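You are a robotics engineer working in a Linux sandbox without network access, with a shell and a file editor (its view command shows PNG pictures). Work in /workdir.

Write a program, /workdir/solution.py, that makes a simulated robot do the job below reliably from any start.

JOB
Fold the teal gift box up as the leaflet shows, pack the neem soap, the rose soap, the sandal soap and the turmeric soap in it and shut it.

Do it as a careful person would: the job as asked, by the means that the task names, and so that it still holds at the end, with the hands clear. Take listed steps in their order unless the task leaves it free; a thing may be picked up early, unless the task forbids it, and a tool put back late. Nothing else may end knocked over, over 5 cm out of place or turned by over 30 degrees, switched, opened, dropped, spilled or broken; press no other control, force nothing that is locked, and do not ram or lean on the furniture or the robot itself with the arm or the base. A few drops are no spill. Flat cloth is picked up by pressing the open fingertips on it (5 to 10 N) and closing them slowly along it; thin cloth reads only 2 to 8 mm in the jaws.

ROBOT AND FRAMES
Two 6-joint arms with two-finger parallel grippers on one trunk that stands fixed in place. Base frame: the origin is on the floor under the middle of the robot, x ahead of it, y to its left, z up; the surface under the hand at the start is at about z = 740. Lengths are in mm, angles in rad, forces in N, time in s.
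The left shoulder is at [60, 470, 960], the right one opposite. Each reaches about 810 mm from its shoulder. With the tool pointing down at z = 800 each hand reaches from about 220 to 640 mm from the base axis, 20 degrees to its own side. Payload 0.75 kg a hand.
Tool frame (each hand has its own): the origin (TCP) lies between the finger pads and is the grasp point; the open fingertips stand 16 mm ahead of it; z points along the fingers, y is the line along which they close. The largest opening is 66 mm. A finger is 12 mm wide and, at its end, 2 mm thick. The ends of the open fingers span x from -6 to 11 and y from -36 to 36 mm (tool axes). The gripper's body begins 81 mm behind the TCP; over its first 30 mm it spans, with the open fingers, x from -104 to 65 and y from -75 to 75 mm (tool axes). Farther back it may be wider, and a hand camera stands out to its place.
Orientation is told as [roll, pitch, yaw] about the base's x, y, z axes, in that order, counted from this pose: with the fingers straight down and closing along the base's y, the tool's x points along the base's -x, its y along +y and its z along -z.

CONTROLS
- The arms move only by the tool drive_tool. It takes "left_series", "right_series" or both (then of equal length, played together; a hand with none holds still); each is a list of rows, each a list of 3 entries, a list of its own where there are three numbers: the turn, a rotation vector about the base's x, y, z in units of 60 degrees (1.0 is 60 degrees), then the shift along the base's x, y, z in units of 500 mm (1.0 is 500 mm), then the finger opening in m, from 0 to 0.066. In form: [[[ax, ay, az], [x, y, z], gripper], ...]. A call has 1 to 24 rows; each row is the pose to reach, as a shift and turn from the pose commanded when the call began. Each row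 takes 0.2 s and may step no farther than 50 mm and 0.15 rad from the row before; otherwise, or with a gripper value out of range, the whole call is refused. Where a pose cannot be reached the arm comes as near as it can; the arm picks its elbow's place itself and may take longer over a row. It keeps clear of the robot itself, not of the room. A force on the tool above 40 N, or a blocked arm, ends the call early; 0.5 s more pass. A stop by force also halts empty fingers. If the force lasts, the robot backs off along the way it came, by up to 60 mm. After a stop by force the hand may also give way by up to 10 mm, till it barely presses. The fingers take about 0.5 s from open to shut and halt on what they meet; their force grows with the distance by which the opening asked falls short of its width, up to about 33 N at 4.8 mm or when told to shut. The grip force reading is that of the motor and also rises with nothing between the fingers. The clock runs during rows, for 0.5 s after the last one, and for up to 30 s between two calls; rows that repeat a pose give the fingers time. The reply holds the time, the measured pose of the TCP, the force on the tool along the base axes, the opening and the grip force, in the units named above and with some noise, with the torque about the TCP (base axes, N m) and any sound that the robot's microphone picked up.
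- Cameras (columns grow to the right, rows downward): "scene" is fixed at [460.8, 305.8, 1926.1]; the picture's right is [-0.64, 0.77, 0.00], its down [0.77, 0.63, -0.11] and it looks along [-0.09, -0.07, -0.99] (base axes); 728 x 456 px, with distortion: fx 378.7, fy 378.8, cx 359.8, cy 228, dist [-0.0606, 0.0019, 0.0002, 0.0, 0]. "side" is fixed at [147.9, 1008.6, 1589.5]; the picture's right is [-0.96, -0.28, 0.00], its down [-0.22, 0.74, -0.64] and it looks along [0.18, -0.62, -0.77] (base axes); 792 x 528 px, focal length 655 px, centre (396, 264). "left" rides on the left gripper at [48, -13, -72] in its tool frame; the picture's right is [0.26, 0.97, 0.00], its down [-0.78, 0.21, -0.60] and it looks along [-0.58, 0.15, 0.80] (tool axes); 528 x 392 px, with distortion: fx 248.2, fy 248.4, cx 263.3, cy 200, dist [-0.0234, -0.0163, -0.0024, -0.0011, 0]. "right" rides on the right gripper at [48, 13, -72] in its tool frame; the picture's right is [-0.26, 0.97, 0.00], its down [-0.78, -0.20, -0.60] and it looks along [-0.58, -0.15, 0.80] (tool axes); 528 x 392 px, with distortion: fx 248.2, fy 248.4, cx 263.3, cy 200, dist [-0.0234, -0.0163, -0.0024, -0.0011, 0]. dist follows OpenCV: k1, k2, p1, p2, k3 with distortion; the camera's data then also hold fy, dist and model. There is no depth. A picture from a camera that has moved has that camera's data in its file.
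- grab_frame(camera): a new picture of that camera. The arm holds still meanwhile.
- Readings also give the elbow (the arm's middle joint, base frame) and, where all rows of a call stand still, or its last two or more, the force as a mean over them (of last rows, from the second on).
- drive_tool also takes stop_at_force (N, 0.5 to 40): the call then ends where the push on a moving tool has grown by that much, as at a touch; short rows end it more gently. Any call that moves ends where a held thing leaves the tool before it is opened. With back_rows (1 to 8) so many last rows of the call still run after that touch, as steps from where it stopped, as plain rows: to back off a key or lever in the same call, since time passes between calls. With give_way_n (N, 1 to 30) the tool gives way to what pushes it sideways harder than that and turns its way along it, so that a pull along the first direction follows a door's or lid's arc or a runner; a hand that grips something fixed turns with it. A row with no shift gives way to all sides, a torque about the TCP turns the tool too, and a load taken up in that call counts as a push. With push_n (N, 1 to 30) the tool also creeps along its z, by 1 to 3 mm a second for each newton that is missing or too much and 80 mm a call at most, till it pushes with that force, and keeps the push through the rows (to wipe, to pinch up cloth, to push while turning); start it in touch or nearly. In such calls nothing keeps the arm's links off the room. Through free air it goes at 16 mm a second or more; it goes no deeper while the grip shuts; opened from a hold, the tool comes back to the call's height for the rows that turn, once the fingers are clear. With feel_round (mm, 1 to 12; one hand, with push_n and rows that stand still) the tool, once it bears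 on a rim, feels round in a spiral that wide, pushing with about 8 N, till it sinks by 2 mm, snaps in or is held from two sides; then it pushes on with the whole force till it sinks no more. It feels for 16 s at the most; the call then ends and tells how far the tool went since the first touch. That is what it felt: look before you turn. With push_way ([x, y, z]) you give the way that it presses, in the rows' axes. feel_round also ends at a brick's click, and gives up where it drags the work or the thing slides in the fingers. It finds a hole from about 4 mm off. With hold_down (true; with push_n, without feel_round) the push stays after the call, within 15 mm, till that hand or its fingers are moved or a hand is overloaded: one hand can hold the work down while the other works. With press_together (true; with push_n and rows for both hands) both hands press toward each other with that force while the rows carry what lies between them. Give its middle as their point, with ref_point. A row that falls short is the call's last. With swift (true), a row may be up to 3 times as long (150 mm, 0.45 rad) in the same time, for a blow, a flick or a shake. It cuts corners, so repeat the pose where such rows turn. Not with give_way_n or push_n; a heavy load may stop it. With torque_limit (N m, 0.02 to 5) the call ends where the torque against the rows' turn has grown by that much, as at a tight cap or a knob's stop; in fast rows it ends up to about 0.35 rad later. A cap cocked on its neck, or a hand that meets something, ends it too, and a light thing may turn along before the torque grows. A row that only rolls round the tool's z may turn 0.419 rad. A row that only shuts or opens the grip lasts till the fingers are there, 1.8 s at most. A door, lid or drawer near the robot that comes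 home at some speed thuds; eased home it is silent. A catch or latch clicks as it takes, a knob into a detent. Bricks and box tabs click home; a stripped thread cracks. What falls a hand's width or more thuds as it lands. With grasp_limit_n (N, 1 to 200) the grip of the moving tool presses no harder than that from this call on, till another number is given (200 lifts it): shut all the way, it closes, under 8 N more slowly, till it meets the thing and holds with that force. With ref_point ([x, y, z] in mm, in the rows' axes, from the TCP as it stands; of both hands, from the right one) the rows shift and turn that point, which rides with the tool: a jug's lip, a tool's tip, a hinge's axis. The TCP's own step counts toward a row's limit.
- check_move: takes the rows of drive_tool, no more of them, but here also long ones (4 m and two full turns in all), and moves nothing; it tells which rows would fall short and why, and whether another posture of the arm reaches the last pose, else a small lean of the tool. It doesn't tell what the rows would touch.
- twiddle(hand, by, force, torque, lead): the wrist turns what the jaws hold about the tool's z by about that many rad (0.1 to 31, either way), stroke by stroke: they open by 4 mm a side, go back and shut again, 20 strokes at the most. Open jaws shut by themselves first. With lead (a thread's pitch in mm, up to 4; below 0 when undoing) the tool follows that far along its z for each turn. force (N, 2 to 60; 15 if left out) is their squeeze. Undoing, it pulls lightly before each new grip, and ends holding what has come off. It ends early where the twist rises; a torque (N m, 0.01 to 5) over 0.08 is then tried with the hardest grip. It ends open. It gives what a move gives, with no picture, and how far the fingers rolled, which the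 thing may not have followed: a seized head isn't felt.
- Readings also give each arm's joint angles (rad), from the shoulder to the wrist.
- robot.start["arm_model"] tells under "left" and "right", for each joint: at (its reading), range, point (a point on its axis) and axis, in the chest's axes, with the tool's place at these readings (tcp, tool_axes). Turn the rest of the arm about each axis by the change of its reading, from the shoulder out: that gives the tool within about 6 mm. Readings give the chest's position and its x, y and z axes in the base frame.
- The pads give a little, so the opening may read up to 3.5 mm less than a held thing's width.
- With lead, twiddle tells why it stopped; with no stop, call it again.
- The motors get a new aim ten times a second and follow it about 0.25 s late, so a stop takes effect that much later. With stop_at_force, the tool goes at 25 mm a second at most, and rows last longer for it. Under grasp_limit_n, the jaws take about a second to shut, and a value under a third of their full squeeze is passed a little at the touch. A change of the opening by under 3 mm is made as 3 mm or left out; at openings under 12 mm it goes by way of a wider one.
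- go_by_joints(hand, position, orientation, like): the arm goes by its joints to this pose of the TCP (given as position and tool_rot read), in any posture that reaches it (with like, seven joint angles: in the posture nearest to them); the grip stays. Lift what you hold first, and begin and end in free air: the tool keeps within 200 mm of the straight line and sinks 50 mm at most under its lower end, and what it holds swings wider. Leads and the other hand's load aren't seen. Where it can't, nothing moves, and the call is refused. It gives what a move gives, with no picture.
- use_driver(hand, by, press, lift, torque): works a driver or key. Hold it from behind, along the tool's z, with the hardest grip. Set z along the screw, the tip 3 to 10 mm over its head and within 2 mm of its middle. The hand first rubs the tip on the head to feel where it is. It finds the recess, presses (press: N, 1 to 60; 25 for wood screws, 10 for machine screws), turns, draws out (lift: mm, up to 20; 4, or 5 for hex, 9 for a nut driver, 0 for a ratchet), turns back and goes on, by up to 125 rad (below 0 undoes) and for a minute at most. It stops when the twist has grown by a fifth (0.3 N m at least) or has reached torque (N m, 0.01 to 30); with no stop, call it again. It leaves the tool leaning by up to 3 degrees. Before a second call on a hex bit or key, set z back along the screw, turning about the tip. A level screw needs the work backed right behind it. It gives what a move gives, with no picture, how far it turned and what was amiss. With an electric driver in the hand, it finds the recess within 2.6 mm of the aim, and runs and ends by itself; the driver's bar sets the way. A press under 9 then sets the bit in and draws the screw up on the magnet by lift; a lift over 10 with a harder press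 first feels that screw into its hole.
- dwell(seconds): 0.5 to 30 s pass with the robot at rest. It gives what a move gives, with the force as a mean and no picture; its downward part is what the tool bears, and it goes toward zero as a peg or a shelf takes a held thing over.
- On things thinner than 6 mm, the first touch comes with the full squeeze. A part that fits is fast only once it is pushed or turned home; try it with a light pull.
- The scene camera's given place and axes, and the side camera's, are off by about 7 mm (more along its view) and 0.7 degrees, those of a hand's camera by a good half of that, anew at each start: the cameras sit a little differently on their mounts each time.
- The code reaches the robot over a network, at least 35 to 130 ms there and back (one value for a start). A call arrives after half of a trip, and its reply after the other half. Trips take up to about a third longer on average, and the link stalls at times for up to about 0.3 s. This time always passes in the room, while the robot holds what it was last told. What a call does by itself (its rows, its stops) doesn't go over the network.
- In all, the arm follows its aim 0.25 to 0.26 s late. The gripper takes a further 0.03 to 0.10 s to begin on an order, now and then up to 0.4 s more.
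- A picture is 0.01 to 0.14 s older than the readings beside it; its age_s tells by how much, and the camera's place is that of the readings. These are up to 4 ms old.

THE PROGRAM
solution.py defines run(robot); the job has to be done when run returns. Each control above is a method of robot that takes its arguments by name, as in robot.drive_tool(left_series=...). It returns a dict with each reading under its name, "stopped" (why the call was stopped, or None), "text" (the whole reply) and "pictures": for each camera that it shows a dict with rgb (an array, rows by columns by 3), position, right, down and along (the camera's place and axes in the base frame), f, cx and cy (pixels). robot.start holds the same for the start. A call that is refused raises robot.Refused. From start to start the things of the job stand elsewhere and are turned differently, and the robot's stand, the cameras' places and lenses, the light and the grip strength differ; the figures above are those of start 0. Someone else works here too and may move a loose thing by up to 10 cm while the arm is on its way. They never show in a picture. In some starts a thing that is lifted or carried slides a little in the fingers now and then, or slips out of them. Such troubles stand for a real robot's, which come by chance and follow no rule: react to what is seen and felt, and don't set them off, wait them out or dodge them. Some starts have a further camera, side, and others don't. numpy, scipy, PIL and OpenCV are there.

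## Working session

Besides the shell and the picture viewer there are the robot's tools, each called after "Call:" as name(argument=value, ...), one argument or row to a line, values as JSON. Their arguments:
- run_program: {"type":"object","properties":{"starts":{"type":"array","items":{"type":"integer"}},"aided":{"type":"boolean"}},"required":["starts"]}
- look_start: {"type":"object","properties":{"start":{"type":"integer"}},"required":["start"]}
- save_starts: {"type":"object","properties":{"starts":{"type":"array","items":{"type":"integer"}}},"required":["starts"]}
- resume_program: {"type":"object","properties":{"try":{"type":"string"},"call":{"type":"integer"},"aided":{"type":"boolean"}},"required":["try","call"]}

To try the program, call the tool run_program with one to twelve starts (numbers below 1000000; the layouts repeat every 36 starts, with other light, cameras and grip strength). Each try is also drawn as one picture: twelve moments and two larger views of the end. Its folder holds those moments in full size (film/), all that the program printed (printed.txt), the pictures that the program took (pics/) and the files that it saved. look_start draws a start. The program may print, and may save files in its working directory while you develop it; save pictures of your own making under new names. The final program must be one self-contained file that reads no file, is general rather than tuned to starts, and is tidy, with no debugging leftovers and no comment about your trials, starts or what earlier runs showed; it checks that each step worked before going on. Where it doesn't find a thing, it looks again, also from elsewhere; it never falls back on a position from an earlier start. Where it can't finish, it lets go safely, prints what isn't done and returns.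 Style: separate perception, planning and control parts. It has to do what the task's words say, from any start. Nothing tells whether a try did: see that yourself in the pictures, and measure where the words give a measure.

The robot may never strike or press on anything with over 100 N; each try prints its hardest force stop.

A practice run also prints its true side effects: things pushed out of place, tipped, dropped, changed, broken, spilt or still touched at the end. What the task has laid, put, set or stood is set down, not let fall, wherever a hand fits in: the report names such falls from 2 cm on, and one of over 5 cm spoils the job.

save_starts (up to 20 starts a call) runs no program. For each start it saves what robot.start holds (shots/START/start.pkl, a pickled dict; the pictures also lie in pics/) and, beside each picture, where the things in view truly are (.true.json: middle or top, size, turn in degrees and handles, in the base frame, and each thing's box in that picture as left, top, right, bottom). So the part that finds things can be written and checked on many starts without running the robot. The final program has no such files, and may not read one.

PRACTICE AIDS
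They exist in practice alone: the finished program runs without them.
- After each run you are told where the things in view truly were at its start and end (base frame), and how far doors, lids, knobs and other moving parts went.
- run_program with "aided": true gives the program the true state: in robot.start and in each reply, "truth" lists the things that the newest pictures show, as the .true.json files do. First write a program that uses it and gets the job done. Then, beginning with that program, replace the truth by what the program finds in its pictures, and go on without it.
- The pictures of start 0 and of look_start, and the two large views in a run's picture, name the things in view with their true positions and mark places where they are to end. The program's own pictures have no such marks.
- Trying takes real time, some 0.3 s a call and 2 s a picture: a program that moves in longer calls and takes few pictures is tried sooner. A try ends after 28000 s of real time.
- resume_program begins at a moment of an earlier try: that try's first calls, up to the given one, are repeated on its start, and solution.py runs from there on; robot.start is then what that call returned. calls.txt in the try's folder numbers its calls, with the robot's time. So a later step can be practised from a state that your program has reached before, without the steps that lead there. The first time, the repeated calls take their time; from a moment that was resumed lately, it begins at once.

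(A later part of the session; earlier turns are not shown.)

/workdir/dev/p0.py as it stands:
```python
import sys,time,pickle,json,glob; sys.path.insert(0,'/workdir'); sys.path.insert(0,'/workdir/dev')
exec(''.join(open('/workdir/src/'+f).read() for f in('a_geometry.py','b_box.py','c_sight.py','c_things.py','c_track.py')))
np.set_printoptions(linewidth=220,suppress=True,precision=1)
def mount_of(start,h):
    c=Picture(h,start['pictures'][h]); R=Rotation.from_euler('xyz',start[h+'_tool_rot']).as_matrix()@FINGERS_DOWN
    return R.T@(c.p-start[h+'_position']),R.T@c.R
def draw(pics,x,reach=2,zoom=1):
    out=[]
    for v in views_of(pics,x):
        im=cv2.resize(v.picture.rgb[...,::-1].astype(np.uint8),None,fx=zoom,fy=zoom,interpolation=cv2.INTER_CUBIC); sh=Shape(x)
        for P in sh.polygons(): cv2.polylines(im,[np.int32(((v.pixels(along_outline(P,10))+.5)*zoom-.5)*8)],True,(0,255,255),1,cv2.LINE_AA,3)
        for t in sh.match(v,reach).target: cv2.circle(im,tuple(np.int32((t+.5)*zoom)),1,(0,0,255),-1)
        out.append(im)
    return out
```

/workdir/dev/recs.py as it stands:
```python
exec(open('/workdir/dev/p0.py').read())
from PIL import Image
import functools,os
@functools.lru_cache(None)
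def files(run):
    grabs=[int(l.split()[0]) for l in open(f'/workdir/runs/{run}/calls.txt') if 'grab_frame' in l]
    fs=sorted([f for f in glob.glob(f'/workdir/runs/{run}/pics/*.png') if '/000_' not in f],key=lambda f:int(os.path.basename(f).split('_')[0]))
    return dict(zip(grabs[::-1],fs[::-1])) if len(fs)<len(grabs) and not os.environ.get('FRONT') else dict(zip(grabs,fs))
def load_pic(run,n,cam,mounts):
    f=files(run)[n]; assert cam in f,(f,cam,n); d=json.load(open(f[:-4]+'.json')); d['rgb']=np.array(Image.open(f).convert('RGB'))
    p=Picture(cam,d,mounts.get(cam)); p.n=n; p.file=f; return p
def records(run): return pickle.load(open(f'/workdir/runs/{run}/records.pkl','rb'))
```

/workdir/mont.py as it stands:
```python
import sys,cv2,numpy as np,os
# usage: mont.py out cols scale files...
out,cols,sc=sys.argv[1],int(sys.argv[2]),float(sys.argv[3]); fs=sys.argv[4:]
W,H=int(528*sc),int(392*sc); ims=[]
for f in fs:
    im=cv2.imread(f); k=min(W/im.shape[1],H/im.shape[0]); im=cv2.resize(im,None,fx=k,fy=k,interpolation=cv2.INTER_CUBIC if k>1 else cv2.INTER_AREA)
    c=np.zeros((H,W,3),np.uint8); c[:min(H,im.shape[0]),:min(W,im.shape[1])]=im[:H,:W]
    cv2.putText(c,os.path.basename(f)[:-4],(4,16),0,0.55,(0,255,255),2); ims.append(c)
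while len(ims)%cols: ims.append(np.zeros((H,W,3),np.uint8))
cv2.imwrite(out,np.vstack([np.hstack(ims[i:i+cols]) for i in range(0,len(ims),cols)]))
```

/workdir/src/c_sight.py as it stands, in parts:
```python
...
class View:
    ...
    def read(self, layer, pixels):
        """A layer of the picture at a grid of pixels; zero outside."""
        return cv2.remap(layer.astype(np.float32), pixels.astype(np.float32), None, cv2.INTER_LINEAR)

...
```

Call:
run_program(
  starts=[33,3,6,19,10],
  aided=true,
)

```text
start 33: the program ran to its end; ended at 704 s after 394 calls; force stops 0; side effects: soap dish was pushed out of place; picture: runs/072_start33/film.png
truly, at the start (base frame, mm): teal gift box middle [409.0, 319.0, 741.0], turned -86.0 degrees; neem soap middle [429.0, -127.0, 754.0], turned -174.0 degrees; teal gift box inside top [411.0, 319.0, 743.0], turned -86.0 degrees; rose soap middle [425.0, -43.0, 754.0], turned -179.0 degrees; sandal soap middle [325.0, -132.0, 754.0], turned 179.0 degrees; turmeric soap middle [321.0, -48.0, 754.0], turned -175.0 degrees; teal gift box front wall middle [318.0, 313.0, 741.0], turned to -0.0 degrees (shut 90.0, open 0.0); teal gift box left side middle [401.0, 445.0, 741.0], turned to 0.0 degrees (shut 90.0, open 0.0); teal gift box wall top middle [291.0, 312.0, 741.0], turned to -0.0 degrees (shut 90.0, open 0.0); teal gift box back wall middle [500.0, 325.0, 741.0], turned to -0.0 degrees (shut 90.0, open 0.0); teal gift box left front ear middle [308.0, 438.0, 741.0], turned to -0.0 degrees (shut 90.0, open 0.0); teal gift box inner wall middle [264.0, 310.0, 741.0], turned to -0.0 degrees (shut 90.0, open 0.0); teal gift box left back ear middle [491.0, 450.0, 741.0], turned to 0.0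 degrees (shut 90.0, open 0.0); teal gift box right side middle [417.0, 194.0, 741.0], turned to 0.0 degrees (shut 90.0, open 0.0); teal gift box right front ear middle [325.0, 188.0, 741.0], turned to -0.0 degrees (shut 90.0, open 0.0); teal gift box right back ear middle [507.0, 200.0, 741.0], turned to 0.0 degrees (shut 90.0, open 0.0)
truly, at the end (base frame, mm): teal gift box middle [385.0, 59.0, 742.0], turned -6.0 degrees; neem soap middle [733.0, -249.0, 754.0], turned -176.0 degrees; teal gift box inside top [385.0, 61.0, 743.0], turned -6.0 degrees; rose soap middle [731.0, -165.0, 754.0], turned 180.0 degrees; sandal soap middle [629.0, -252.0, 754.0], turned 177.0 degrees; turmeric soap middle [627.0, -168.0, 754.0], turned -177.0 degrees; guest soap tray middle [680.0, -209.0, 747.0], turned 91.0 degrees; teal gift box left lid wing middle [288.0, 249.0, 742.0], turned to 0.3 degrees (shut 90.0, open 0.0); teal gift box lid flap middle [410.0, 315.0, 742.0], turned to 0.4 degrees (shut 90.0, open 0.0); teal gift box inner wall middle [370.0, -85.0, 742.0], turned to 0.1 degrees (shut 90.0, open 0.0); teal gift box left back ear middle [288.0, 159.0, 765.0], turned to -0.8 degrees (shut 90.0, open 0.0); teal gift box lid middle [402.0, 234.0, 742.0], turned to 0.1 degrees (shut 90.0, open 0.0); teal gift box wall top middle [373.0, -59.0, 742.0], turned to -0.1 degrees (shut 90.0, open 0.0); teal gift box right front ear middle [456.0, -8.0, 771.0], turned to 96.9 degrees (shut 90.0, open 0.0); teal gift box front wall middle [376.0, -31.0, 742.0], turned to 0.4 degrees (shut 90.0, open 0.0); teal gift box back wall middle [394.0, 149.0, 742.0], turned to -0.3 degrees (shut 90.0, open 0.0)
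truly, parts that move: teal gift box front wall turns from 90 (shut) to 0 (open) degrees: -0 at the start, -0 to 0.6 on the way, 0.4 at the end; teal gift box left side turns from 90 (shut) to 0 (open) degrees: 0 at the start, 0 to 139.2 on the way, 79.3 at the end; teal gift box wall top turns from 90 (shut) to 0 (open) degrees: -0 at the start, -1.3 to -0 on the way, -0.1 at the end; teal gift box back wall turns from 90 (shut) to 0 (open) degrees: -0 at the start, -2.1 to 0.3 on the way, -0.3 at the end; teal gift box left front ear turns from 90 (shut) to 0 (open) degrees: -0 at the start, -9.7 to 151.1 on the way, 85.9 at the end; teal gift box inner wall turns from 90 (shut) to 0 (open) degrees: -0 at the start, -1 to 0.1 on the way, 0.1 at the end; teal gift box left back ear turns from 90 (shut) to 0 (open) degrees: 0 at the start, -9.7 to 0 on the way, -0.8 at the end; teal gift box right side turns from 90 (shut) to 0 (open) degrees: 0 at the start, 0 to 153.9 on the way, 78.8 at the end
UNFINISHED folding the ears in the ears do not stay in

start 3: the program ran to its end; ended at 1131 s after 588 calls; force stops 5, the hardest at 50 N; side effects: soap dish was pushed out of place; gift box is still touched; picture: runs/072_start3/film.png
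truly, at the start (base frame, mm): teal gift box middle [389.0, 271.0, 741.0], turned -87.0 degrees; neem soap middle [533.0, -25.0, 754.0], turned -24.0 degrees; teal gift box inside top [390.0, 271.0, 743.0], turned -87.0 degrees; rose soap middle [495.0, -100.0, 754.0], turned -29.0 degrees; sandal soap middle [626.0, -71.0, 754.0], turned -31.0 degrees; turmeric soap middle [588.0, -146.0, 754.0], turned -25.0 degrees; teal gift box right front ear middle [303.0, 140.0, 741.0], turned to -0.0 degrees (shut 90.0, open 0.0); teal gift box front wall middle [298.0, 266.0, 741.0], turned to -0.0 degrees (shut 90.0, open 0.0); teal gift box right side middle [395.0, 145.0, 741.0], turned to 0.0 degrees (shut 90.0, open 0.0); teal gift box wall top middle [271.0, 264.0, 741.0], turned to -0.0 degrees (shut 90.0, open 0.0); teal gift box inner wall middle [244.0, 263.0, 741.0], turned to -0.0 degrees (shut 90.0, open 0.0); teal gift box right back ear middle [485.0, 150.0, 741.0], turned to 0.0 degrees (shut 90.0, open 0.0); teal gift box back wall middle [479.0, 275.0, 741.0], turned to -0.0 degrees (shut 90.0, open 0.0); teal gift box left front ear middle [290.0, 391.0, 741.0], turned to -0.0 degrees (shut 90.0, open 0.0); teal gift box left side middle [382.0, 396.0, 741.0], turned to 0.0 degrees (shut 90.0, open 0.0); teal gift box right lid wing middle [573.0, 165.0, 741.0], turned to 0.0 degrees (shut 90.0, open 0.0)
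truly, at the end (base frame, mm): teal gift box middle [286.0, 422.0, 1017.0], turned -80.0 degrees; neem soap middle [588.0, -196.0, 754.0], turned -24.0 degrees; teal gift box inside top [285.0, 421.0, 1019.0], turned -80.0 degrees; rose soap middle [550.0, -270.0, 754.0], turned -29.0 degrees; sandal soap middle [681.0, -244.0, 754.0], turned -31.0 degrees; turmeric soap middle [642.0, -318.0, 754.0], turned -25.0 degrees; teal gift box back wall middle [328.0, 413.0, 1097.0], turned to -2.1 degrees (shut 90.0, open 0.0); teal gift box right back ear middle [308.0, 337.0, 1071.0], turned to 82.8 degrees (shut 90.0, open 0.0); teal gift box left back ear middle [277.0, 485.0, 1103.0], turned to 86.1 degrees (shut 90.0, open 0.0); teal gift box right side middle [282.0, 318.0, 1007.0], turned to 90.2 degrees (shut 90.0, open 0.0); teal gift box inner wall middle [236.0, 422.0, 975.0], turned to 98.3 degrees (shut 90.0, open 0.0); teal gift box wall top middle [214.0, 416.0, 982.0], turned to 80.7 degrees (shut 90.0, open 0.0); teal gift box front wall middle [234.0, 423.0, 969.0], turned to 89.4 degrees (shut 90.0, open 0.0); teal gift box left side middle [247.0, 518.0, 1049.0], turned to 80.0 degrees (shut 90.0, open 0.0); teal gift box right front ear middle [248.0, 353.0, 957.0], turned to 89.6 degrees (shut 90.0, open 0.0); teal gift box lid middle [371.0, 405.0, 1170.0], turned to -1.5 degrees (shut 90.0, open 0.0)
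truly, parts that move: teal gift box right front ear turns from 90 (shut) to 0 (open) degrees: -0 at the start, -52.2 to 149 on the way, 89.6 at the end; teal gift box front wall turns from 90 (shut) to 0 (open) degrees: -0 at the start, -4 to 90.6 on the way, 89.4 at the end; teal gift box right side turns from 90 (shut) to 0 (open) degrees: 0 at the start, 0 to 152.5 on the way, 90.2 at the end; teal gift box wall top turns from 90 (shut) to 0 (open) degrees: -0 at the start, -0.2 to 108.3 on the way, 80.7 at the end; teal gift box inner wall turns from 90 (shut) to 0 (open) degrees: -0 at the start, -0.4 to 111 on the way, 98.3 at the end; teal gift box right back ear turns from 90 (shut) to 0 (open) degrees: 0 at the start, -52.2 to 145.9 on the way, 82.8 at the end; teal gift box back wall turns from 90 (shut) to 0 (open) degrees: -0 at the start, -3.7 to 0.4 on the way, -2.1 at the end; teal gift box left front ear turns from 90 (shut) to 0 (open) degrees: -0 at the start, -74.2 to -0 on the way, -35.3 at the end
UNFINISHED locking the front wall the box is not to be seen

start 6: the program ran to its end; ended at 811 s after 437 calls; force stops 2, the hardest at 68 N; side effects: soap dish was pushed out of place; picture: runs/072_start6/film.png
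truly, at the start (base frame, mm): teal gift box middle [270.0, 233.0, 741.0], turned -90.0 degrees; neem soap middle [317.0, -147.0, 754.0], turned 54.0 degrees; teal gift box inside top [272.0, 233.0, 743.0], turned -90.0 degrees; rose soap middle [382.0, -199.0, 754.0], turned 49.0 degrees; sandal soap middle [381.0, -66.0, 754.0], turned 47.0 degrees; turmeric soap middle [447.0, -118.0, 754.0], turned 53.0 degrees; teal gift box right back ear middle [360.0, 107.0, 741.0], turned to 0.0 degrees (shut 90.0, open 0.0); guest soap tray middle [382.0, -133.0, 747.0], turned -39.0 degrees; teal gift box right side middle [270.0, 107.0, 741.0], turned to 0.0 degrees (shut 90.0, open 0.0); teal gift box back wall middle [361.0, 232.0, 741.0], turned to -0.0 degrees (shut 90.0, open 0.0); teal gift box right lid wing middle [449.0, 117.0, 741.0], turned to 0.0 degrees (shut 90.0, open 0.0); teal gift box lid middle [446.0, 232.0, 741.0], turned to -0.0 degrees (shut 90.0, open 0.0); teal gift box right front ear middle [177.0, 108.0, 741.0], turned to -0.0 degrees (shut 90.0, open 0.0); teal gift box front wall middle [179.0, 233.0, 741.0], turned to -0.0 degrees (shut 90.0, open 0.0); teal gift box wall top middle [152.0, 233.0, 741.0], turned to -0.0 degrees (shut 90.0, open 0.0); teal gift box left back ear middle [361.0, 358.0, 741.0], turned to 0.0 degrees (shut 90.0, open 0.0)
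truly, at the end (base frame, mm): teal gift box middle [355.0, -35.0, 742.0], turned -1.0 degrees; neem soap middle [541.0, -260.0, 754.0], turned 54.0 degrees; teal gift box inside top [355.0, -33.0, 743.0], turned -1.0 degrees; rose soap middle [606.0, -312.0, 754.0], turned 49.0 degrees; sandal soap middle [605.0, -179.0, 754.0], turned 47.0 degrees; turmeric soap middle [671.0, -231.0, 754.0], turned 53.0 degrees; teal gift box inner wall middle [352.0, -180.0, 742.0], turned to 0.1 degrees (shut 90.0, open 0.0); teal gift box wall top middle [353.0, -153.0, 742.0], turned to 0.0 degrees (shut 90.0, open 0.0); teal gift box front wall middle [353.0, -126.0, 742.0], turned to -0.1 degrees (shut 90.0, open 0.0); teal gift box right front ear middle [429.0, -102.0, 769.0], turned to 84.0 degrees (shut 90.0, open 0.0); teal gift box left front ear middle [275.0, -95.0, 772.0], turned to 94.4 degrees (shut 90.0, open 0.0); teal gift box right side middle [459.0, -36.0, 766.0], turned to 84.0 degrees (shut 90.0, open 0.0); teal gift box left side middle [247.0, -33.0, 765.0], turned to 76.7 degrees (shut 90.0, open 0.0); teal gift box right back ear middle [433.0, 30.0, 768.0], turned to 83.6 degrees (shut 90.0, open 0.0); guest soap tray middle [606.0, -245.0, 747.0], turned -39.0 degrees; teal gift box left back ear middle [275.0, 28.0, 771.0], turned to 92.6 degrees (shut 90.0, open 0.0)
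truly, parts that move: teal gift box right back ear turns from 90 (shut) to 0 (open) degrees: 0 at the start, -51.4 to 145.9 on the way, 83.6 at the end; teal gift box right side turns from 90 (shut) to 0 (open) degrees: 0 at the start, 0 to 152.5 on the way, 84 at the end; teal gift box back wall turns from 90 (shut) to 0 (open) degrees: -0 at the start, -1.9 to 0.4 on the way, -0 at the end; teal gift box right lid wing turns from 90 (shut) to 0 (open) degrees: 0 at the start, 0 to 0.1 on the way, 0.1 at the end; teal gift box lid turns from 90 (shut) to 0 (open) degrees: -0 at the start, -0.2 to 2.2 on the way, -0 at the end; teal gift box right front ear turns from 90 (shut) to 0 (open) degrees: -0 at the start, -51.5 to 147.3 on the way, 84 at the end; teal gift box front wall turns from 90 (shut) to 0 (open) degrees: -0 at the start, -2.6 to 0.5 on the way, -0.1 at the end; teal gift box wall top turns from 90 (shut) to 0 (open) degrees: -0 at the start, -0.2 to 1 on the way, 0 at the end
UNFINISHED folding the ears in the ears do not stay in

start 19: the program ran to its end; ended at 651 s after 362 calls; force stops 4, the hardest at 41 N; side effects: soap dish was pushed out of place; picture: runs/072_start19/film.png
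truly, at the start (base frame, mm): teal gift box middle [275.0, 112.0, 741.0], turned -120.0 degrees; neem soap middle [422.0, -205.0, 754.0], turned -65.0 degrees; teal gift box inside top [276.0, 111.0, 743.0], turned -120.0 degrees; rose soap middle [344.0, -236.0, 754.0], turned -70.0 degrees; sandal soap middle [461.0, -301.0, 754.0], turned -72.0 degrees; turmeric soap middle [383.0, -332.0, 754.0], turned -66.0 degrees; teal gift box back wall middle [353.0, 66.0, 741.0], turned to -0.0 degrees (shut 90.0, open 0.0); teal gift box lid middle [427.0, 23.0, 741.0], turned to -0.0 degrees (shut 90.0, open 0.0); teal gift box right back ear middle [290.0, -42.0, 741.0], turned to 0.0 degrees (shut 90.0, open 0.0); teal gift box left back ear middle [416.0, 175.0, 741.0], turned to 0.0 degrees (shut 90.0, open 0.0); teal gift box right lid wing middle [372.0, -78.0, 741.0], turned to 0.0 degrees (shut 90.0, open 0.0); teal gift box left lid wing middle [488.0, 121.0, 741.0], turned to 0.0 degrees (shut 90.0, open 0.0); teal gift box right side middle [212.0, 3.0, 741.0], turned to 0.0 degrees (shut 90.0, open 0.0); teal gift box left side middle [338.0, 220.0, 741.0], turned to 0.0 degrees (shut 90.0, open 0.0); teal gift box lid flap middle [497.0, -18.0, 741.0], turned to 0.0 degrees (shut 90.0, open 0.0); teal gift box front wall middle [197.0, 158.0, 741.0], turned to -0.0 degrees (shut 90.0, open 0.0)
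truly, at the end (base frame, mm): teal gift box middle [430.0, 48.0, 742.0], turned 19.0 degrees; neem soap middle [473.0, -285.0, 754.0], turned -65.0 degrees; teal gift box inside top [429.0, 49.0, 743.0], turned 19.0 degrees; rose soap middle [395.0, -317.0, 754.0], turned -70.0 degrees; sandal soap middle [512.0, -382.0, 754.0], turned -72.0 degrees; turmeric soap middle [434.0, -413.0, 754.0], turned -66.0 degrees; guest soap tray middle [453.0, -349.0, 747.0], turned -158.0 degrees; teal gift box lid flap middle [345.0, 291.0, 742.0], turned to 0.1 degrees (shut 90.0, open 0.0); teal gift box inner wall middle [477.0, -89.0, 742.0], turned to -0.0 degrees (shut 90.0, open 0.0); teal gift box left front ear middle [358.0, -75.0, 765.0], turned to -2.1 degrees (shut 90.0, open 0.0); teal gift box lid middle [372.0, 214.0, 742.0], turned to 0.2 degrees (shut 90.0, open 0.0); teal gift box wall top middle [469.0, -64.0, 742.0], turned to -0.0 degrees (shut 90.0, open 0.0); box leaflet middle [527.0, 576.0, 873.0], turned -92.0 degrees; teal gift box left lid wing middle [262.0, 179.0, 742.0], turned to 0.1 degrees (shut 90.0, open 0.0); teal gift box front wall middle [460.0, -38.0, 742.0], turned to 0.4 degrees (shut 90.0, open 0.0); teal gift box right lid wing middle [479.0, 255.0, 742.0], turned to 0.1 degrees (shut 90.0, open 0.0)
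truly, parts that move: teal gift box back wall turns from 90 (shut) to 0 (open) degrees: -0 at the start, -0.5 to 0.3 on the way, -0.3 at the end; teal gift box lid turns from 90 (shut) to 0 (open) degrees: -0 at the start, -0.1 to 0.2 on the way, 0.2 at the end; teal gift box right back ear turns from 90 (shut) to 0 (open) degrees: 0 at the start, -23.4 to 0.3 on the way, -8.2 at the end; teal gift box left back ear turns from 90 (shut) to 0 (open) degrees: 0 at the start, -5.2 to 0 on the way, -2.2 at the end; teal gift box right lid wing turns from 90 (shut) to 0 (open) degrees: 0 at the start, 0 to 0.1 on the way, 0.1 at the end; teal gift box left lid wing turns from 90 (shut) to 0 (open) degrees: 0 at the start, 0 to 0.1 on the way, 0.1 at the end; teal gift box right side turns from 90 (shut) to 0 (open) degrees: 0 at the start, 0 to 145.6 on the way, 70.2 at the end; teal gift box left side turns from 90 (shut) to 0 (open) degrees: 0 at the start, 0 to 137.5 on the way, 76.8 at the end
UNFINISHED folding the ears in the ears do not stay in

start 10: the program ran to its end; ended at 395 s after 204 calls; force stops 0; side effects: soap dish was pushed out of place; gift box is still touched; picture: runs/072_start10/film.png
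truly, at the start (base frame, mm): teal gift box middle [274.0, 34.0, 741.0], turned -83.0 degrees; neem soap middle [314.0, -264.0, 754.0], turned 48.0 degrees; teal gift box inside top [275.0, 34.0, 743.0], turned -83.0 degrees; rose soap middle [373.0, -323.0, 754.0], turned 43.0 degrees; sandal soap middle [387.0, -190.0, 754.0], turned 41.0 degrees; turmeric soap middle [446.0, -249.0, 754.0], turned 47.0 degrees; teal gift box back wall middle [364.0, 46.0, 741.0], turned to -0.0 degrees (shut 90.0, open 0.0); teal gift box right side middle [289.0, -91.0, 741.0], turned to 0.0 degrees (shut 90.0, open 0.0); teal gift box right back ear middle [379.0, -79.0, 741.0], turned to 0.0 degrees (shut 90.0, open 0.0); teal gift box front wall middle [183.0, 23.0, 741.0], turned to -0.0 degrees (shut 90.0, open 0.0); teal gift box right front ear middle [198.0, -102.0, 741.0], turned to -0.0 degrees (shut 90.0, open 0.0); teal gift box wall top middle [156.0, 19.0, 741.0], turned to -0.0 degrees (shut 90.0, open 0.0); teal gift box lid middle [448.0, 56.0, 741.0], turned to -0.0 degrees (shut 90.0, open 0.0); teal gift box left side middle [258.0, 159.0, 741.0], turned to 0.0 degrees (shut 90.0, open 0.0); teal gift box inner wall middle [130.0, 16.0, 741.0], turned to -0.0 degrees (shut 90.0, open 0.0); teal gift box right lid wing middle [466.0, -57.0, 741.0], turned to 0.0 degrees (shut 90.0, open 0.0)
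truly, at the end (base frame, mm): teal gift box middle [552.0, -382.0, 1075.0], turned -152.0 degrees; neem soap middle [371.0, -380.0, 754.0], turned 48.0 degrees; teal gift box inside top [551.0, -384.0, 1076.0], turned -152.0 degrees; rose soap middle [431.0, -439.0, 754.0], turned 43.0 degrees; sandal soap middle [445.0, -306.0, 754.0], turned 41.0 degrees; turmeric soap middle [504.0, -366.0, 754.0], turned 47.0 degrees; teal gift box right side middle [495.0, -408.0, 968.0], turned to 24.0 degrees (shut 90.0, open 0.0); teal gift box right front ear middle [483.0, -318.0, 953.0], turned to 0.2 degrees (shut 90.0, open 0.0); teal gift box front wall middle [540.0, -294.0, 1060.0], turned to -0.0 degrees (shut 90.0, open 0.0); teal gift box wall top middle [536.0, -267.0, 1056.0], turned to -0.0 degrees (shut 90.0, open 0.0); teal gift box right back ear middle [507.0, -496.0, 983.0], turned to 0.1 degrees (shut 90.0, open 0.0); teal gift box inner wall middle [533.0, -241.0, 1051.0], turned to -0.0 degrees (shut 90.0, open 0.0); teal gift box back wall middle [565.0, -471.0, 1090.0], turned to -0.6 degrees (shut 90.0, open 0.0); teal gift box left side middle [572.0, -362.0, 1179.0], turned to 81.7 degrees (shut 90.0, open 0.0); teal gift box left front ear middle [560.0, -272.0, 1164.0], turned to -1.0 degrees (shut 90.0, open 0.0); teal gift box right lid wing middle [533.0, -581.0, 1001.0], turned to 0.3 degrees (shut 90.0, open 0.0)
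truly, parts that move: teal gift box back wall turns from 90 (shut) to 0 (open) degrees: -0 at the start, -0.6 to -0 on the way, -0.6 at the end; teal gift box right side turns from 90 (shut) to 0 (open) degrees: 0 at the start, 0 to 53.9 on the way, 24 at the end; teal gift box right back ear turns from 90 (shut) to 0 (open) degrees: 0 at the start, 0 to 0.1 on the way, 0.1 at the end; teal gift box front wall turns from 90 (shut) to 0 (open) degrees: -0 at the start, -0 to 0.2 on the way, -0 at the end; teal gift box right front ear turns from 90 (shut) to 0 (open) degrees: -0 at the start, -0 to 0.2 on the way, 0.2 at the end; teal gift box wall top turns from 90 (shut) to 0 (open) degrees: -0 at the start, -0 to -0 on the way, -0 at the end; teal gift box lid turns from 90 (shut) to 0 (open) degrees: -0 at the start, -0 to 0.2 on the way, 0.2 at the end; teal gift box left side turns from 90 (shut) to 0 (open) degrees: 0 at the start, 0 to 141 on the way, 81.7 at the end
UNFINISHED folding the sides up out of reach
```

```bash
cd /workdir; cut -c1-200 runs/072_start10/log.txt; echo; cut -c1-200 runs/072_start33/log.txt
```

```text
== clearing the work place
6 t9 cal [274  31   7] e [ 0.1 -2.4  0.2] 365/1  7.0s
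6 t9 cal [273  31   7] e [-0.2 -2.6  0.2] 357/1  1.0s
21 t36 cal [273  31   7] e [-0.7 -2.9  0.2] 403/1  1.0s
21 t36 cal [271  32   7] e [-2.3 -1.4  0. ] 639/10  1.6s
   errors [-1. -9.  7. 11. -0.  5.  0.  0.  1.  1.  0.  0. -3.  3.  2. 72. 33. 16.  0. -0. -0.  1.  0. -0.  2.  1. -1. -0. -0. -3.  3.  0.  4. 27.  8.  1. -0. -1. -0.  1.]
  tray [ 381. -260.  136.] [ 1. -4.  1.]
  slide_tray [ 381. -380.  136.  440. -380.  136.]
   touch right 3.0 err [-0.4, -1.2, 0.5]
32 t66 look [271  32   7] e [-2.4 -1.3  0. ] 422/1  0.3s
  tray [ 442. -380.  136.] [ 4. -6.  1.]
  slide [330.  80.   8.]
   hover 35 left [2.1 1.4 0.1] 29/6 
   touch left 1.7 err [1.4, -1.8, 0.5]
46 t86 look [320  70   8] e [-1.9 -1.1  0.3] 407/1  0.4s
90 t162 cal [324  70   9] e [ 2.1 -2.   0.5] 440/1  0.9s
90 t162 cal [316  74   8] e [-5.1  2.9  0.2] 1133/55  5.2s
   errors [ -0. -11.  11.  12.   1.   4.   1.  -7.  -5.   0.  -3.  -2. -17.   2.   3.  77.  37.   4.   0.  -3.   1.   1.  -1.   1.   2.   6.   2.   1.   1.  -1.  -0.   0.   5.  30.   9.   2.   1.  -0.
== folding the sides up
  slide [350.  90.   9.]
   hover 93 left [-0.5  0.6 -0.1] 27/2 
   touch left 0.1 err [1.2, 0.3, 0.5]
102 t182 look [345  84   9] e [ 0.2 -0.5  0.3] 465/2  0.3s
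  prise left [-35. 102.] 1
   hover 105 left [-0.2  0.  -0.1] 65/9 
   touch left -0.1 err [0.7, 0.1, 0.5]
   widths 56.2 66.0
   widths 19.5 66.0
118 t212 look [352  70   9] e [ 0.2 -0.3  0.2] 432/2  ls=20(22) lfe=3(0) lbe=1(0) 0.9s
  bend left [-35. 102.] -1
   hover 121 left [ 1.1  0.1 -0.3] 30/1 
   touch left 0.2 err [-0.3, -0.2, 0.5]
   widths 50.0 66.0
133 t241 look [353  67   9] e [ 0.2 -0.3 -0.1] 465/1  ls=41(42) lfe=5(0) lbe=1(0) 1.0s
  bend left [-35. 102.] -1
   hover 136 left [ 2.   0.3 -0.3] 20/2 
   touch left 0.0 err [-0.5, -0.3, 0.5]
   widths 14.2 66.0
149 t274 look [355  63   9] e [ 0.5  0.4 -0. ] 470/0  ls=83(82) lfe=1(-1) lbe=0(-1) 0.9s
  carry [370. -50.  25.]
   hover 152 left [-0.1  1.  -0.3] 22/0 
   pinch 2.0 25.8
162 t297 look [369 -50  24] e [ 0.3  0.1 -0.1] 452/2  0.3s
  prise right [ -35. -102.] 1
   hover 166 right [1.4 0.5 0.1] 25/13 
   touch right 0.1 err [-0.1, -1.3, 0.5]
   widths 66.0 59.2
   widths 66.0 19.0
179 t330 look [  65 -365  -84] e [-489.4    8.1  -12.6] 0/194 UNSOUND rs=24(24) rfe=0(0) rbe=1(0) 7.2s
  free_hands
191 t352 look [ 660 -313  -99] e [111.   62.9 -28.5] 1/479 UNSOUND rs=-20(24) rfe=40(0) rbe=-3(0) 11.7s
  free_hands
203 t382 look [ 759 -364 -171] e [ 209.5   13.  -100.1] 19/329 UNSOUND rs=20(24) rfe=52(0) rbe=-35(0) 11.6s
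  free_hands
UNFINISHED out of reach

sweep 1250 [120.9, -393.1, 1250.1]
sweep 1256 [107.2, -410.9, 1256.0]
sweep 1262 [89.1, -433.0, 1261.9]
== clearing the work place
13 t40 cal [398 316   4] e [-10.7  -2.6   0.1] 372/0  5.9s
13 t40 cal [398 315   4] e [-10.9  -3.    0.1] 368/0  0.9s
28 t64 cal [401 311   4] e [-7.9 -7.   0.1] 395/0  0.9s
28 t64 cal [403 318   4] e [-5.3 -0.4  0.4] 816/6  1.6s
   errors [  1.   0.   4.  -5.   8. -12.   3.   2.  -1.   0.  -1.  -1.  16.  -1.  -2. -61.   3.   8.   1.   2.   1.  -1.   0.   0.  -1.   7.  -4.   1.   1.  -2.  -3.   2.  41. -29. -28.  -1.  -1.  -4.
  tray [374. -86.  93.] [-1.  2.  0.]
  slide_tray [ 374. -210.   93.  680. -210.   93.]
   touch right 4.1 err [-0.2, 0.5, 0.5]
40 t98 look [403 318   4] e [-5.3 -0.5  0.4] 414/0  0.3s
  tray [ 688. -204.   92.] [8. 4. 1.]
  slide [320.  70.   4.]
   hover 43 left [-0.   0.4  0.2] 11/0 
   touch left -1.6 err [-0.7, -0.1, 0.5]
54 t120 look [335  89   5] e [-1.6  0.2  0.5] 281/1  0.4s
98 t190 cal [339  88   5] e [ 2.3 -0.4  0.3] 405/0  1.1s
98 t190 cal [341  89   5] e [4.6 0.2 0.2] 1062/43  4.3s
   errors [  3.  -1.   3.  -1.   2.  -2.   3.   4.   1.  -4.  -5.  -4.  21.  -4.  -2. -50.  -1.  20.   1.   2.  -0.  -3.   1.   1.  -2.  11.  -3.   0.  -0. -10.   1.  -5.  41. -24. -27.  -1.  -1.  -0.
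== folding the sides up
  prise left [-35. 102.] 1
   hover 101 left [-0.6 -0.4 -0. ] 65/3 
   touch left -1.6 err [-0.2, 1.5, 0.5]
   widths 55.7 65.9
   widths 21.3 65.9
115 t224 look [345  79   5] e [ 0.7 -0.3 -0.4] 404/2  ls=15(16) lfe=1(-0) lbe=1(-0) 0.9s
  bend left [-35. 102.] 1
   hover 118 left [ 0.7 -0.1  0. ] 71/1 
   touch left -0.6 err [1.7, 0.4, 0.5]
   widths 50.4 65.9
130 t248 look [345  77   5] e [ 0.3 -0.3 -0.3] 362/5  ls=40(41) lfe=2(-0) lbe=2(-0) 0.8s
  bend left [-35. 102.] 1
   hover 133 left [ 0.4 -0.6  0.1] 61/0 
   touch left -0.7 err [0.1, -0.5, 0.5]
   widths 13.6 65.9
146 t278 look [347  69   6] e [ 0.6 -0.2  0. ] 364/3  ls=83(81) lfe=3(-1) lbe=1(-1) 0.8s
  carry [370. -50.  30.]
   hover 149 left [ 0.3  0.2 -0.1] 22/0 
   pinch 1.9 21.6
159 t300 look [368 -52  29] e [-0.8  0.7  0. ] 387/0  0.4s
  prise right [ -35. -102.] -1
   hover 162 right [ 0.2 -0.1  0.1] 48/3 
   touch right -0.9 err [0.9, -1.2, 0.5]
   widths 65.9 53.6
   widths 65.9 21.1
176 t328 look [364 -45  30] e [-0.   0.4 -0.1] 360/1  rs=13(13) rfe=-0(-0) rbe=0(0) 1.1s
  bend right [ -35. -102.] -1
   hover 179 right [0.8 0.1 0.1] 47/2 
   touch right -0.1 err [-0.6, -1.0, 0.5]
   widths 65.9 53.3
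190 t352 look [365 -42  29] e [-0.6  0.8 -0.2] 337/3  rs=35(33) rfe=-1(-0) rbe=-1(0) 0.9s
  bend right [ -35. -102.] -1
   hover 193 right [ 0.8 -0.8  0.3] 51/3 
   touch right 0.1 err [-0.6, -0.4, 0.5]
   widths 65.9 13.0
206 t381 look [364 -38  29] e [-1.1  0.9 -0.4] 372/1  rs=79(80) rfe=0(-0) rbe=2(-0) 0.9s
  bend right [ -35. -102.] -1
   hover 209 right [ 0.9  0.7 -0. ] 39/0 
   touch right 0.2 err [1.9, 2.5, 0.5]
   widths 65.9 14.9
222 t411 look [363 -33  29] e [-0.4  0.  -0. ] 371/1  rs=89(90) rfe=-26(-28) rbe=-30(-28) 1.0s
== folding the ears in
  carry [360. -20.  95.]
   hover 225 left [ 0.  -0.9 -0.2] 9/2 
   pinch 1.9 22.1
236 t436 look [356 -21  94] e [-2.2 -0.7 -0.2] 259/14  0.3s
  turn_ears
   hover 239 left [0.9 1.1 0. ] 40/0 
   touch left -1.4 err [2.1, -1.9, 0.5]
   hover 245 right [ 0.5  1.8 -0.1] 37/13 
   pinch 1.9 21.9
256 t471 look [357 -23  93] e [-1.3 -1.4  0.1] 194/5  rfe=33(85) 0.7s
   hover 260 right [ 1.2 -0.3  0. ] 23/5 
   pinch 1.9 22.2
272 t505 look [357 -22  93] e [-1.3 -0.6  0.1] 188/1  lfe=89 rfe=33(85) 0.8s
  carry [360. -10.  95.]
   hover 276 left [ 1.4 -0.6 -0.3] 16/7 
   pinch 1.9 22.7
285 t528 look [358 -12  94] e [-1.4  0.6 -0.1] 270/2  rfe=33(85) 0.4s
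  turn_ears
   hover 288 left [1.  0.1 0.1] 35/0 
   touch left -1.4 err [3.3, -2.2, 0.5]
   hover 294 right [ 1.2 -0.7 -0.3] 10/0 
   pinch 0.0 15.4
305 t560 look [359 -14  93] e [-0.9 -1.5 -0.3] 173/19  rs=89(79) rfe=32(93) 0.6s
  turn_ears
   hover 309 left [-0.6  1.4  0.3] 24/19 
   touch left -1.2 err [1.4, -1.2, 0.5]
   hover 315 right [-0.2  0.8 -0.1] 9/11 
   pinch 0.0 17.3
326 t593 look [359 -14  93] e [-0.  -1.4 -0.3] 167/18  rs=88(79) rfe=37(96) 0.6s
  turn_ears
   hover 330 left [-0.2  1.5  0.2] 24/19 
   touch left -1.3 err [-0.6, -1.1, 0.5]
   hover 336 right [-0.   0.1 -0.1] 10/9 
   pinch 0.0 17.3
347 t624 look [360 -14  94] e [-0.6 -0.9 -0.2] 152/3  rs=88(79) rfe=88(97) 0.7s
  turn_ears
   hover 352 right [0.9 0.1 0.4] 26/30 
   touch right -0.4 err [1.7, 1.4, 0.5]
   hover 358 left [-1.2  1.6  0.2] 15/48 MOVED [0.6 1.9 0.2]
   blocked in turn_ears the box has been moved
  free_hands
365 t658 look [358 -25  93] e [-1.3  0.5  0.1] 221/1  lbe=-0 rs=88(79) rfe=88(97) rbe=-31 1.5s
  carry [390.  60.  85.]
   hover 368 left [-0.5  0.3  0.2] 16/10 
   pinch 1.9 21.9
378 t680 look [388  60  84] e [-1.3  1.  -0.1] 281/2  rfe=88(97) 0.3s
  turn_ears
   hover 381 right [1.9 0.9 0.2] 21/56 MOVED [ 1.3 -1.   0.1]
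   blocked in turn_ears the box has been moved
  free_hands
386 t691 look [388  60  84] e [-1.2  1.  -0.1] 286/1  lbe=2(-1) rfe=88(97) rbe=-30 1.3s
  turn_ears
   hover 389 right [ 1.3 -2.2 -0. ] 21/30 MOVED [ 1.2 -1.   0.1]
   blocked in turn_ears the box has been moved
  free_hands
394 t704 look [388  59  84] e [-0.8  0.5  0. ] 250/2  lbe=2(-1) rfe=88(97) rbe=-27 1.3s
UNFINISHED the ears do not stay in
```

```bash
cd /workdir/dev && python3 - <<'E'
exec(open('recs.py').read())
F=files('072_start10'); fs=[F[n] for n in (165,166,177,178,179)]; F=files('072_start3'); print(list(F)[-22:])
print(fs); import os; os.system('cd /workdir; python3 mont.py /tmp/a.png 3 1.2 '+' '.join(fs)+' runs/072_start10/film/11*')
E
tail -62 /workdir/runs/072_start3/log.txt | cut -c1-220
```

```text
[540, 541, 543, 544, 550, 551, 552, 555, 559, 562, 563, 564, 567, 571, 574, 575, 576, 579, 583, 586, 587, 588]
['/workdir/runs/072_start10/pics/191_scene.png', '/workdir/runs/072_start10/pics/192_right.png', '/workdir/runs/072_start10/pics/204_scene.png', '/workdir/runs/072_start10/pics/205_left.png', '/workdir/runs/072_start10/pics/206_right.png']
  free_hands
379 t718 look [347  -7  89] e [-0.9  1.2  0.1] 447/85  lfe=86(-35) lbe=-42 1.1s
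  carry [350. -30.  85.]
   hover 383 left [-0.8  0.1 -0.2] 27/20 
   pinch 1.7 32.0
393 t747 look [348 -32  84] e [-1.   1.1  0.1] 362/25  lfe=86(-35) 0.4s
  turn_ears
   hover 397 right [ 0.7 -1.7  0.1] 24/1 
   touch right -1.0 err [1.5, 1.9, 0.5]
   hover 404 left [-0.3  0.9 -0.1] 19/8 
   pinch 1.7 31.7
415 t789 look [349 -32  84] e [-0.8  0.1  0. ] 261/19  lfe=86(-35) lbe=84(87) 0.8s
== locking the front wall
  carry [340. -60.  95.]
   hover 419 right [-0.7  0.  -0.3] 19/10 
   pinch 1.7 31.7
429 t817 look [339 -57  94] e [-1.4  0.3  0.2] 278/16  lfe=86(-35) 0.3s
  prise right [-115.   15.] 1
   hover 432 right [ 1.3 -1.  -0. ] 15/15 
   touch right -1.4 err [1.0, -1.1, 0.5]
   widths 65.6 57.1
   widths 65.6 49.0
445 t846 look [338 -50  95] e [-0.6  1.3  0.1] 264/18  wt=17(16) iw=1(1) lfe=86(-35) 0.8s
  bend right [-115.   15.] 1
   hover 448 right [ 0.3 -1.2  0.2] 10/15 
   touch right -0.4 err [1.3, -0.3, 0.5]
   widths 65.6 51.0
460 t872 look [338 -35  94] e [-1.1  0.8 -0.1] 278/15  wt=35(23) iw=-14(1) lfe=86(-35) 0.8s
  bend right [-115.   15.] 1
   hover 463 right [ 2.5 -2.  -0.1] 15/20 
   touch right -0.4 err [0.0, 0.3, 0.5]
   widths 65.6 50.7
474 t897 look [339 -33  94] e [-1.2  1.3 -0.1] 286/16  wt=46(35) iw=-13(3) lfe=86(-35) 0.7s
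  carry [340. -60.  95.]
   hover 478 right [ 1.   0.6 -0.5] 21/10 
   pinch 1.7 32.1
488 t926 look [339 -56  94] e [-1.   0.9  0.1] 276/15  wt=45(35) iw=-14(3) lfe=86(-35) 0.3s
  bend right [-115.   15.] 1
   hover 491 right [ 1.  -0.6  0.3] 7/17 
   touch right -0.6 err [3.3, 2.2, 0.5]
   widths 65.6 24.1
504 t955 look [342 -49  93] e [-1.2  1.2  0.1] 303/16  wt=52(60) iw=6(4) lfe=86(-35) 0.8s
  roll_front
   hover 508 left [ 0.6 -1.8 -0.2] 20/0 
   touch left -3.2 err [1.5, -1.4, 0.5]
  raise_wall
   hover 515 right [ 0.9 -0.8 -0.2] 25/7 
   pinch 2.0 19.5
526 t993 look [345 -50  93] e [0.4 0.8 0.3] 167/27  fw=25(21) 0.8s
   hover 529 right [ 0.4 -0.7 -0.6] 14/1 
      534 L1634 r err [-4. -1. -3.] w 66.0/66 g 0.1 F [  6.  -9. -10.] | [-1.  0. -0.] fw=88 wt=60 iw=4 ls=80 lbe=86 rs=83 rfe=94 rbe=83
      538 L1635 r err [ 4. -4.  8.] w 29.6/29 g 3.1 F [ 6. -5. 10.] | [-1. -1. -0.] fw=90 wt=99 iw=46 rs=90 rfe=90
      541 L1636 r err [ 2. -1. -1.] w 33.0/33 g 1.1 F [ 7. -4.  6.] | [-1. -1. -0.] iw=56
      544 L1638 r err [-4. -1.  1.] w 11.2/0 g 31.8 F [ 7. -8.  4.] | [-1. -1.  0.] wt=69 iw=111
  !! 545 ['r']  ['heard: click, click'] [ 0 -1 -8]
552 t1033 look [256 432 -71] e [-27.3  15.6 -76. ] 14/383 UNSOUND fw=47(89) wt=60(81) iw=40(98) ls=86(80) rs=83(90) rfe=82(90) 13.9s
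  free_hands
564 t1061 look [479 282 100] e [ 197.5 -137.5   95.6] 1/737 UNSOUND fw=38(89) wt=-24(81) iw=25(98) ls=86(80) rs=83(90) rfe=82(90) 16.6s
  free_hands
576 t1095 look [275 411 -62] e [ -9.5  -8.3 -68. ] 18/617 UNSOUND fw=28(89) wt=44(81) iw=2(98) ls=86(80) rs=83(90) rfe=82(90) 18.2s
  free_hands
UNFINISHED the box is not to be seen
```

View /tmp/a.png

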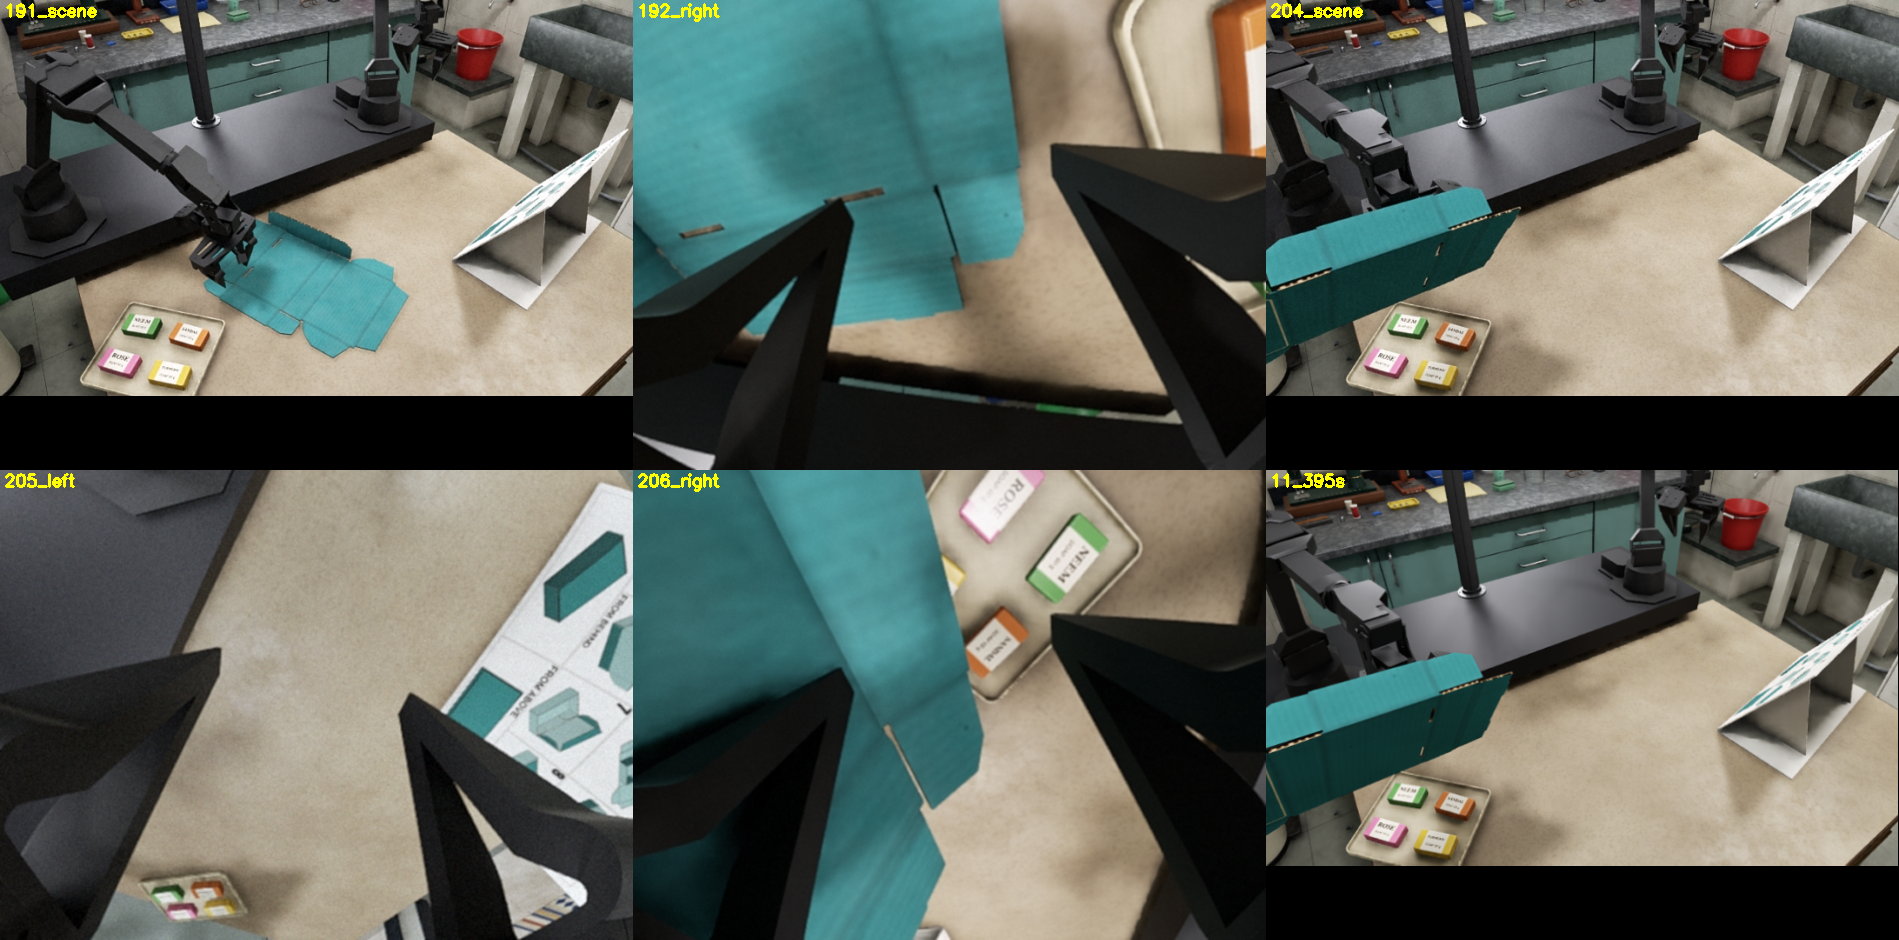

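```bash
cd /workdir/dev && python3 - <<'E'
exec(open('recs.py').read())
F=files('072_start3'); fs=[F[n] for n in (508,525,544,551,552,555)]; F=files('072_start10'); 
import os; os.system('cd /workdir; python3 mont.py /tmp/a.png 3 1.2 '+' '.join(fs))
E
head -92 /workdir/runs/072_start3/log.txt | tail -74 | grep -v hover | cut -c1-170
```

```text
== folding the sides up
  prise left [-35. 102.] 1
   touch left -2.3 err [-0.3, 0.3, 0.5]
   widths 55.4 66.0
   widths 44.2 66.0
106 t193 look [331  86   0] e [ 0.2 -0.1 -0.2] 377/2  ls=25(24) lfe=2(-0) lbe=-0(-0) 1.0s
  bend left [-35. 102.] 1
   touch left -1.6 err [0.7, 0.6, 0.5]
   widths 9.5 66.0
125 t228 look [331  75   0] e [ 0.4 -0.5  0.1] 362/1  ls=70(72) lfe=5(-1) lbe=-1(-1) 1.0s
  bend left [-35. 102.] 1
   touch left -1.8 err [0.1, -0.4, 0.5]
  !! 134 ['l'] stopped in row 6 (left hand): the force on the tool passed its limit a [] [ 0 -1  0]
   blocked in bend stopped in row 6 (left hand): the force on the too
  free_hands
139 t252 look [335  38   2] e [ 0.7  0.2 -0.3] 373/3  ls=78(81) lfe=-7(-9) lbe=-7(-9) 1.1s
  carry [330. 100.   0.]
   pinch 1.7 32.1
151 t273 look [329 100   0] e [1.  0.6 0. ] 381/2  0.3s
  bend left [-35. 102.] 1
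   touch left -1.5 err [2.1, -1.5, 0.5]
   widths 13.9 66.0
167 t302 look [329  98   0] e [ 0.8  0.5 -0. ] 400/7  ls=90(92) lfe=-36(-39) lbe=-39(-39) 0.9s
  carry [370. -40.  25.]
   pinch 2.0 32.3
180 t324 look [367 -41  24] e [ 0.   0.5 -0.5] 411/0  0.3s
  prise right [ -35. -102.] 1
   touch right -1.6 err [0.4, -1.1, 0.5]
   widths 65.6 54.4
   widths 65.6 44.2
198 t358 look [363 -33  24] e [ 0.2  0.9 -0.4] 372/3  rs=27(23) rfe=1(0) rbe=-1(0) 1.0s
  bend right [ -35. -102.] 1
   touch right -0.5 err [0.5, -1.1, 0.5]
   widths 65.6 10.2
217 t395 look [361 -19  23] e [-0.   1.2 -0.2] 372/0  rs=70(73) rfe=-0(-0) rbe=2(0) 1.0s
  bend right [ -35. -102.] 1
   touch right -0.3 err [0.4, 0.2, 0.5]
   widths 65.6 15.6
233 t428 look [359 -14  22] e [ 0.3  1.1 -0.2] 401/4  rs=86(88) rfe=-23(-25) rbe=-26(-25) 1.1s
== folding the ears in
  carry [350.   0.  90.]
   pinch 1.7 31.9
247 t455 look [351  -3  88] e [-0.7  1.3 -0.3] 299/10  0.4s
  turn_ears
   touch left -2.3 err [-0.3, -0.5, 0.5]
   pinch 1.7 32.6
267 t491 look [352  -4  88] e [-1.2  0.2 -0.3] 194/7  rfe=86(86) 0.8s
  !! 272 ['r'] stopped in row 2 (right hand): the force on the tool passed its limit  [] [-1 -1  3]
   blocked in turn_ears stopped in row 2 (right hand): the force on the to
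  free_hands
281 t523 look [352   2  89] e [-1.   0.  -0.3] 290/11  lfe=-37(-36) rfe=83(85) 1.5s
  turn_ears
   touch left -2.3 err [0.7, -1.0, 0.5]
  !! 292 ['r'] stopped in row 2 (right hand): the force on the tool passed its limit  [] [-1 -3  0]
   blocked in turn_ears stopped in row 2 (right hand): the force on the to
  free_hands
301 t565 look [351  10  89] e [-1.3 -0.1  0. ] 307/35  lfe=86(-34) 0.8s
  turn_ears
```

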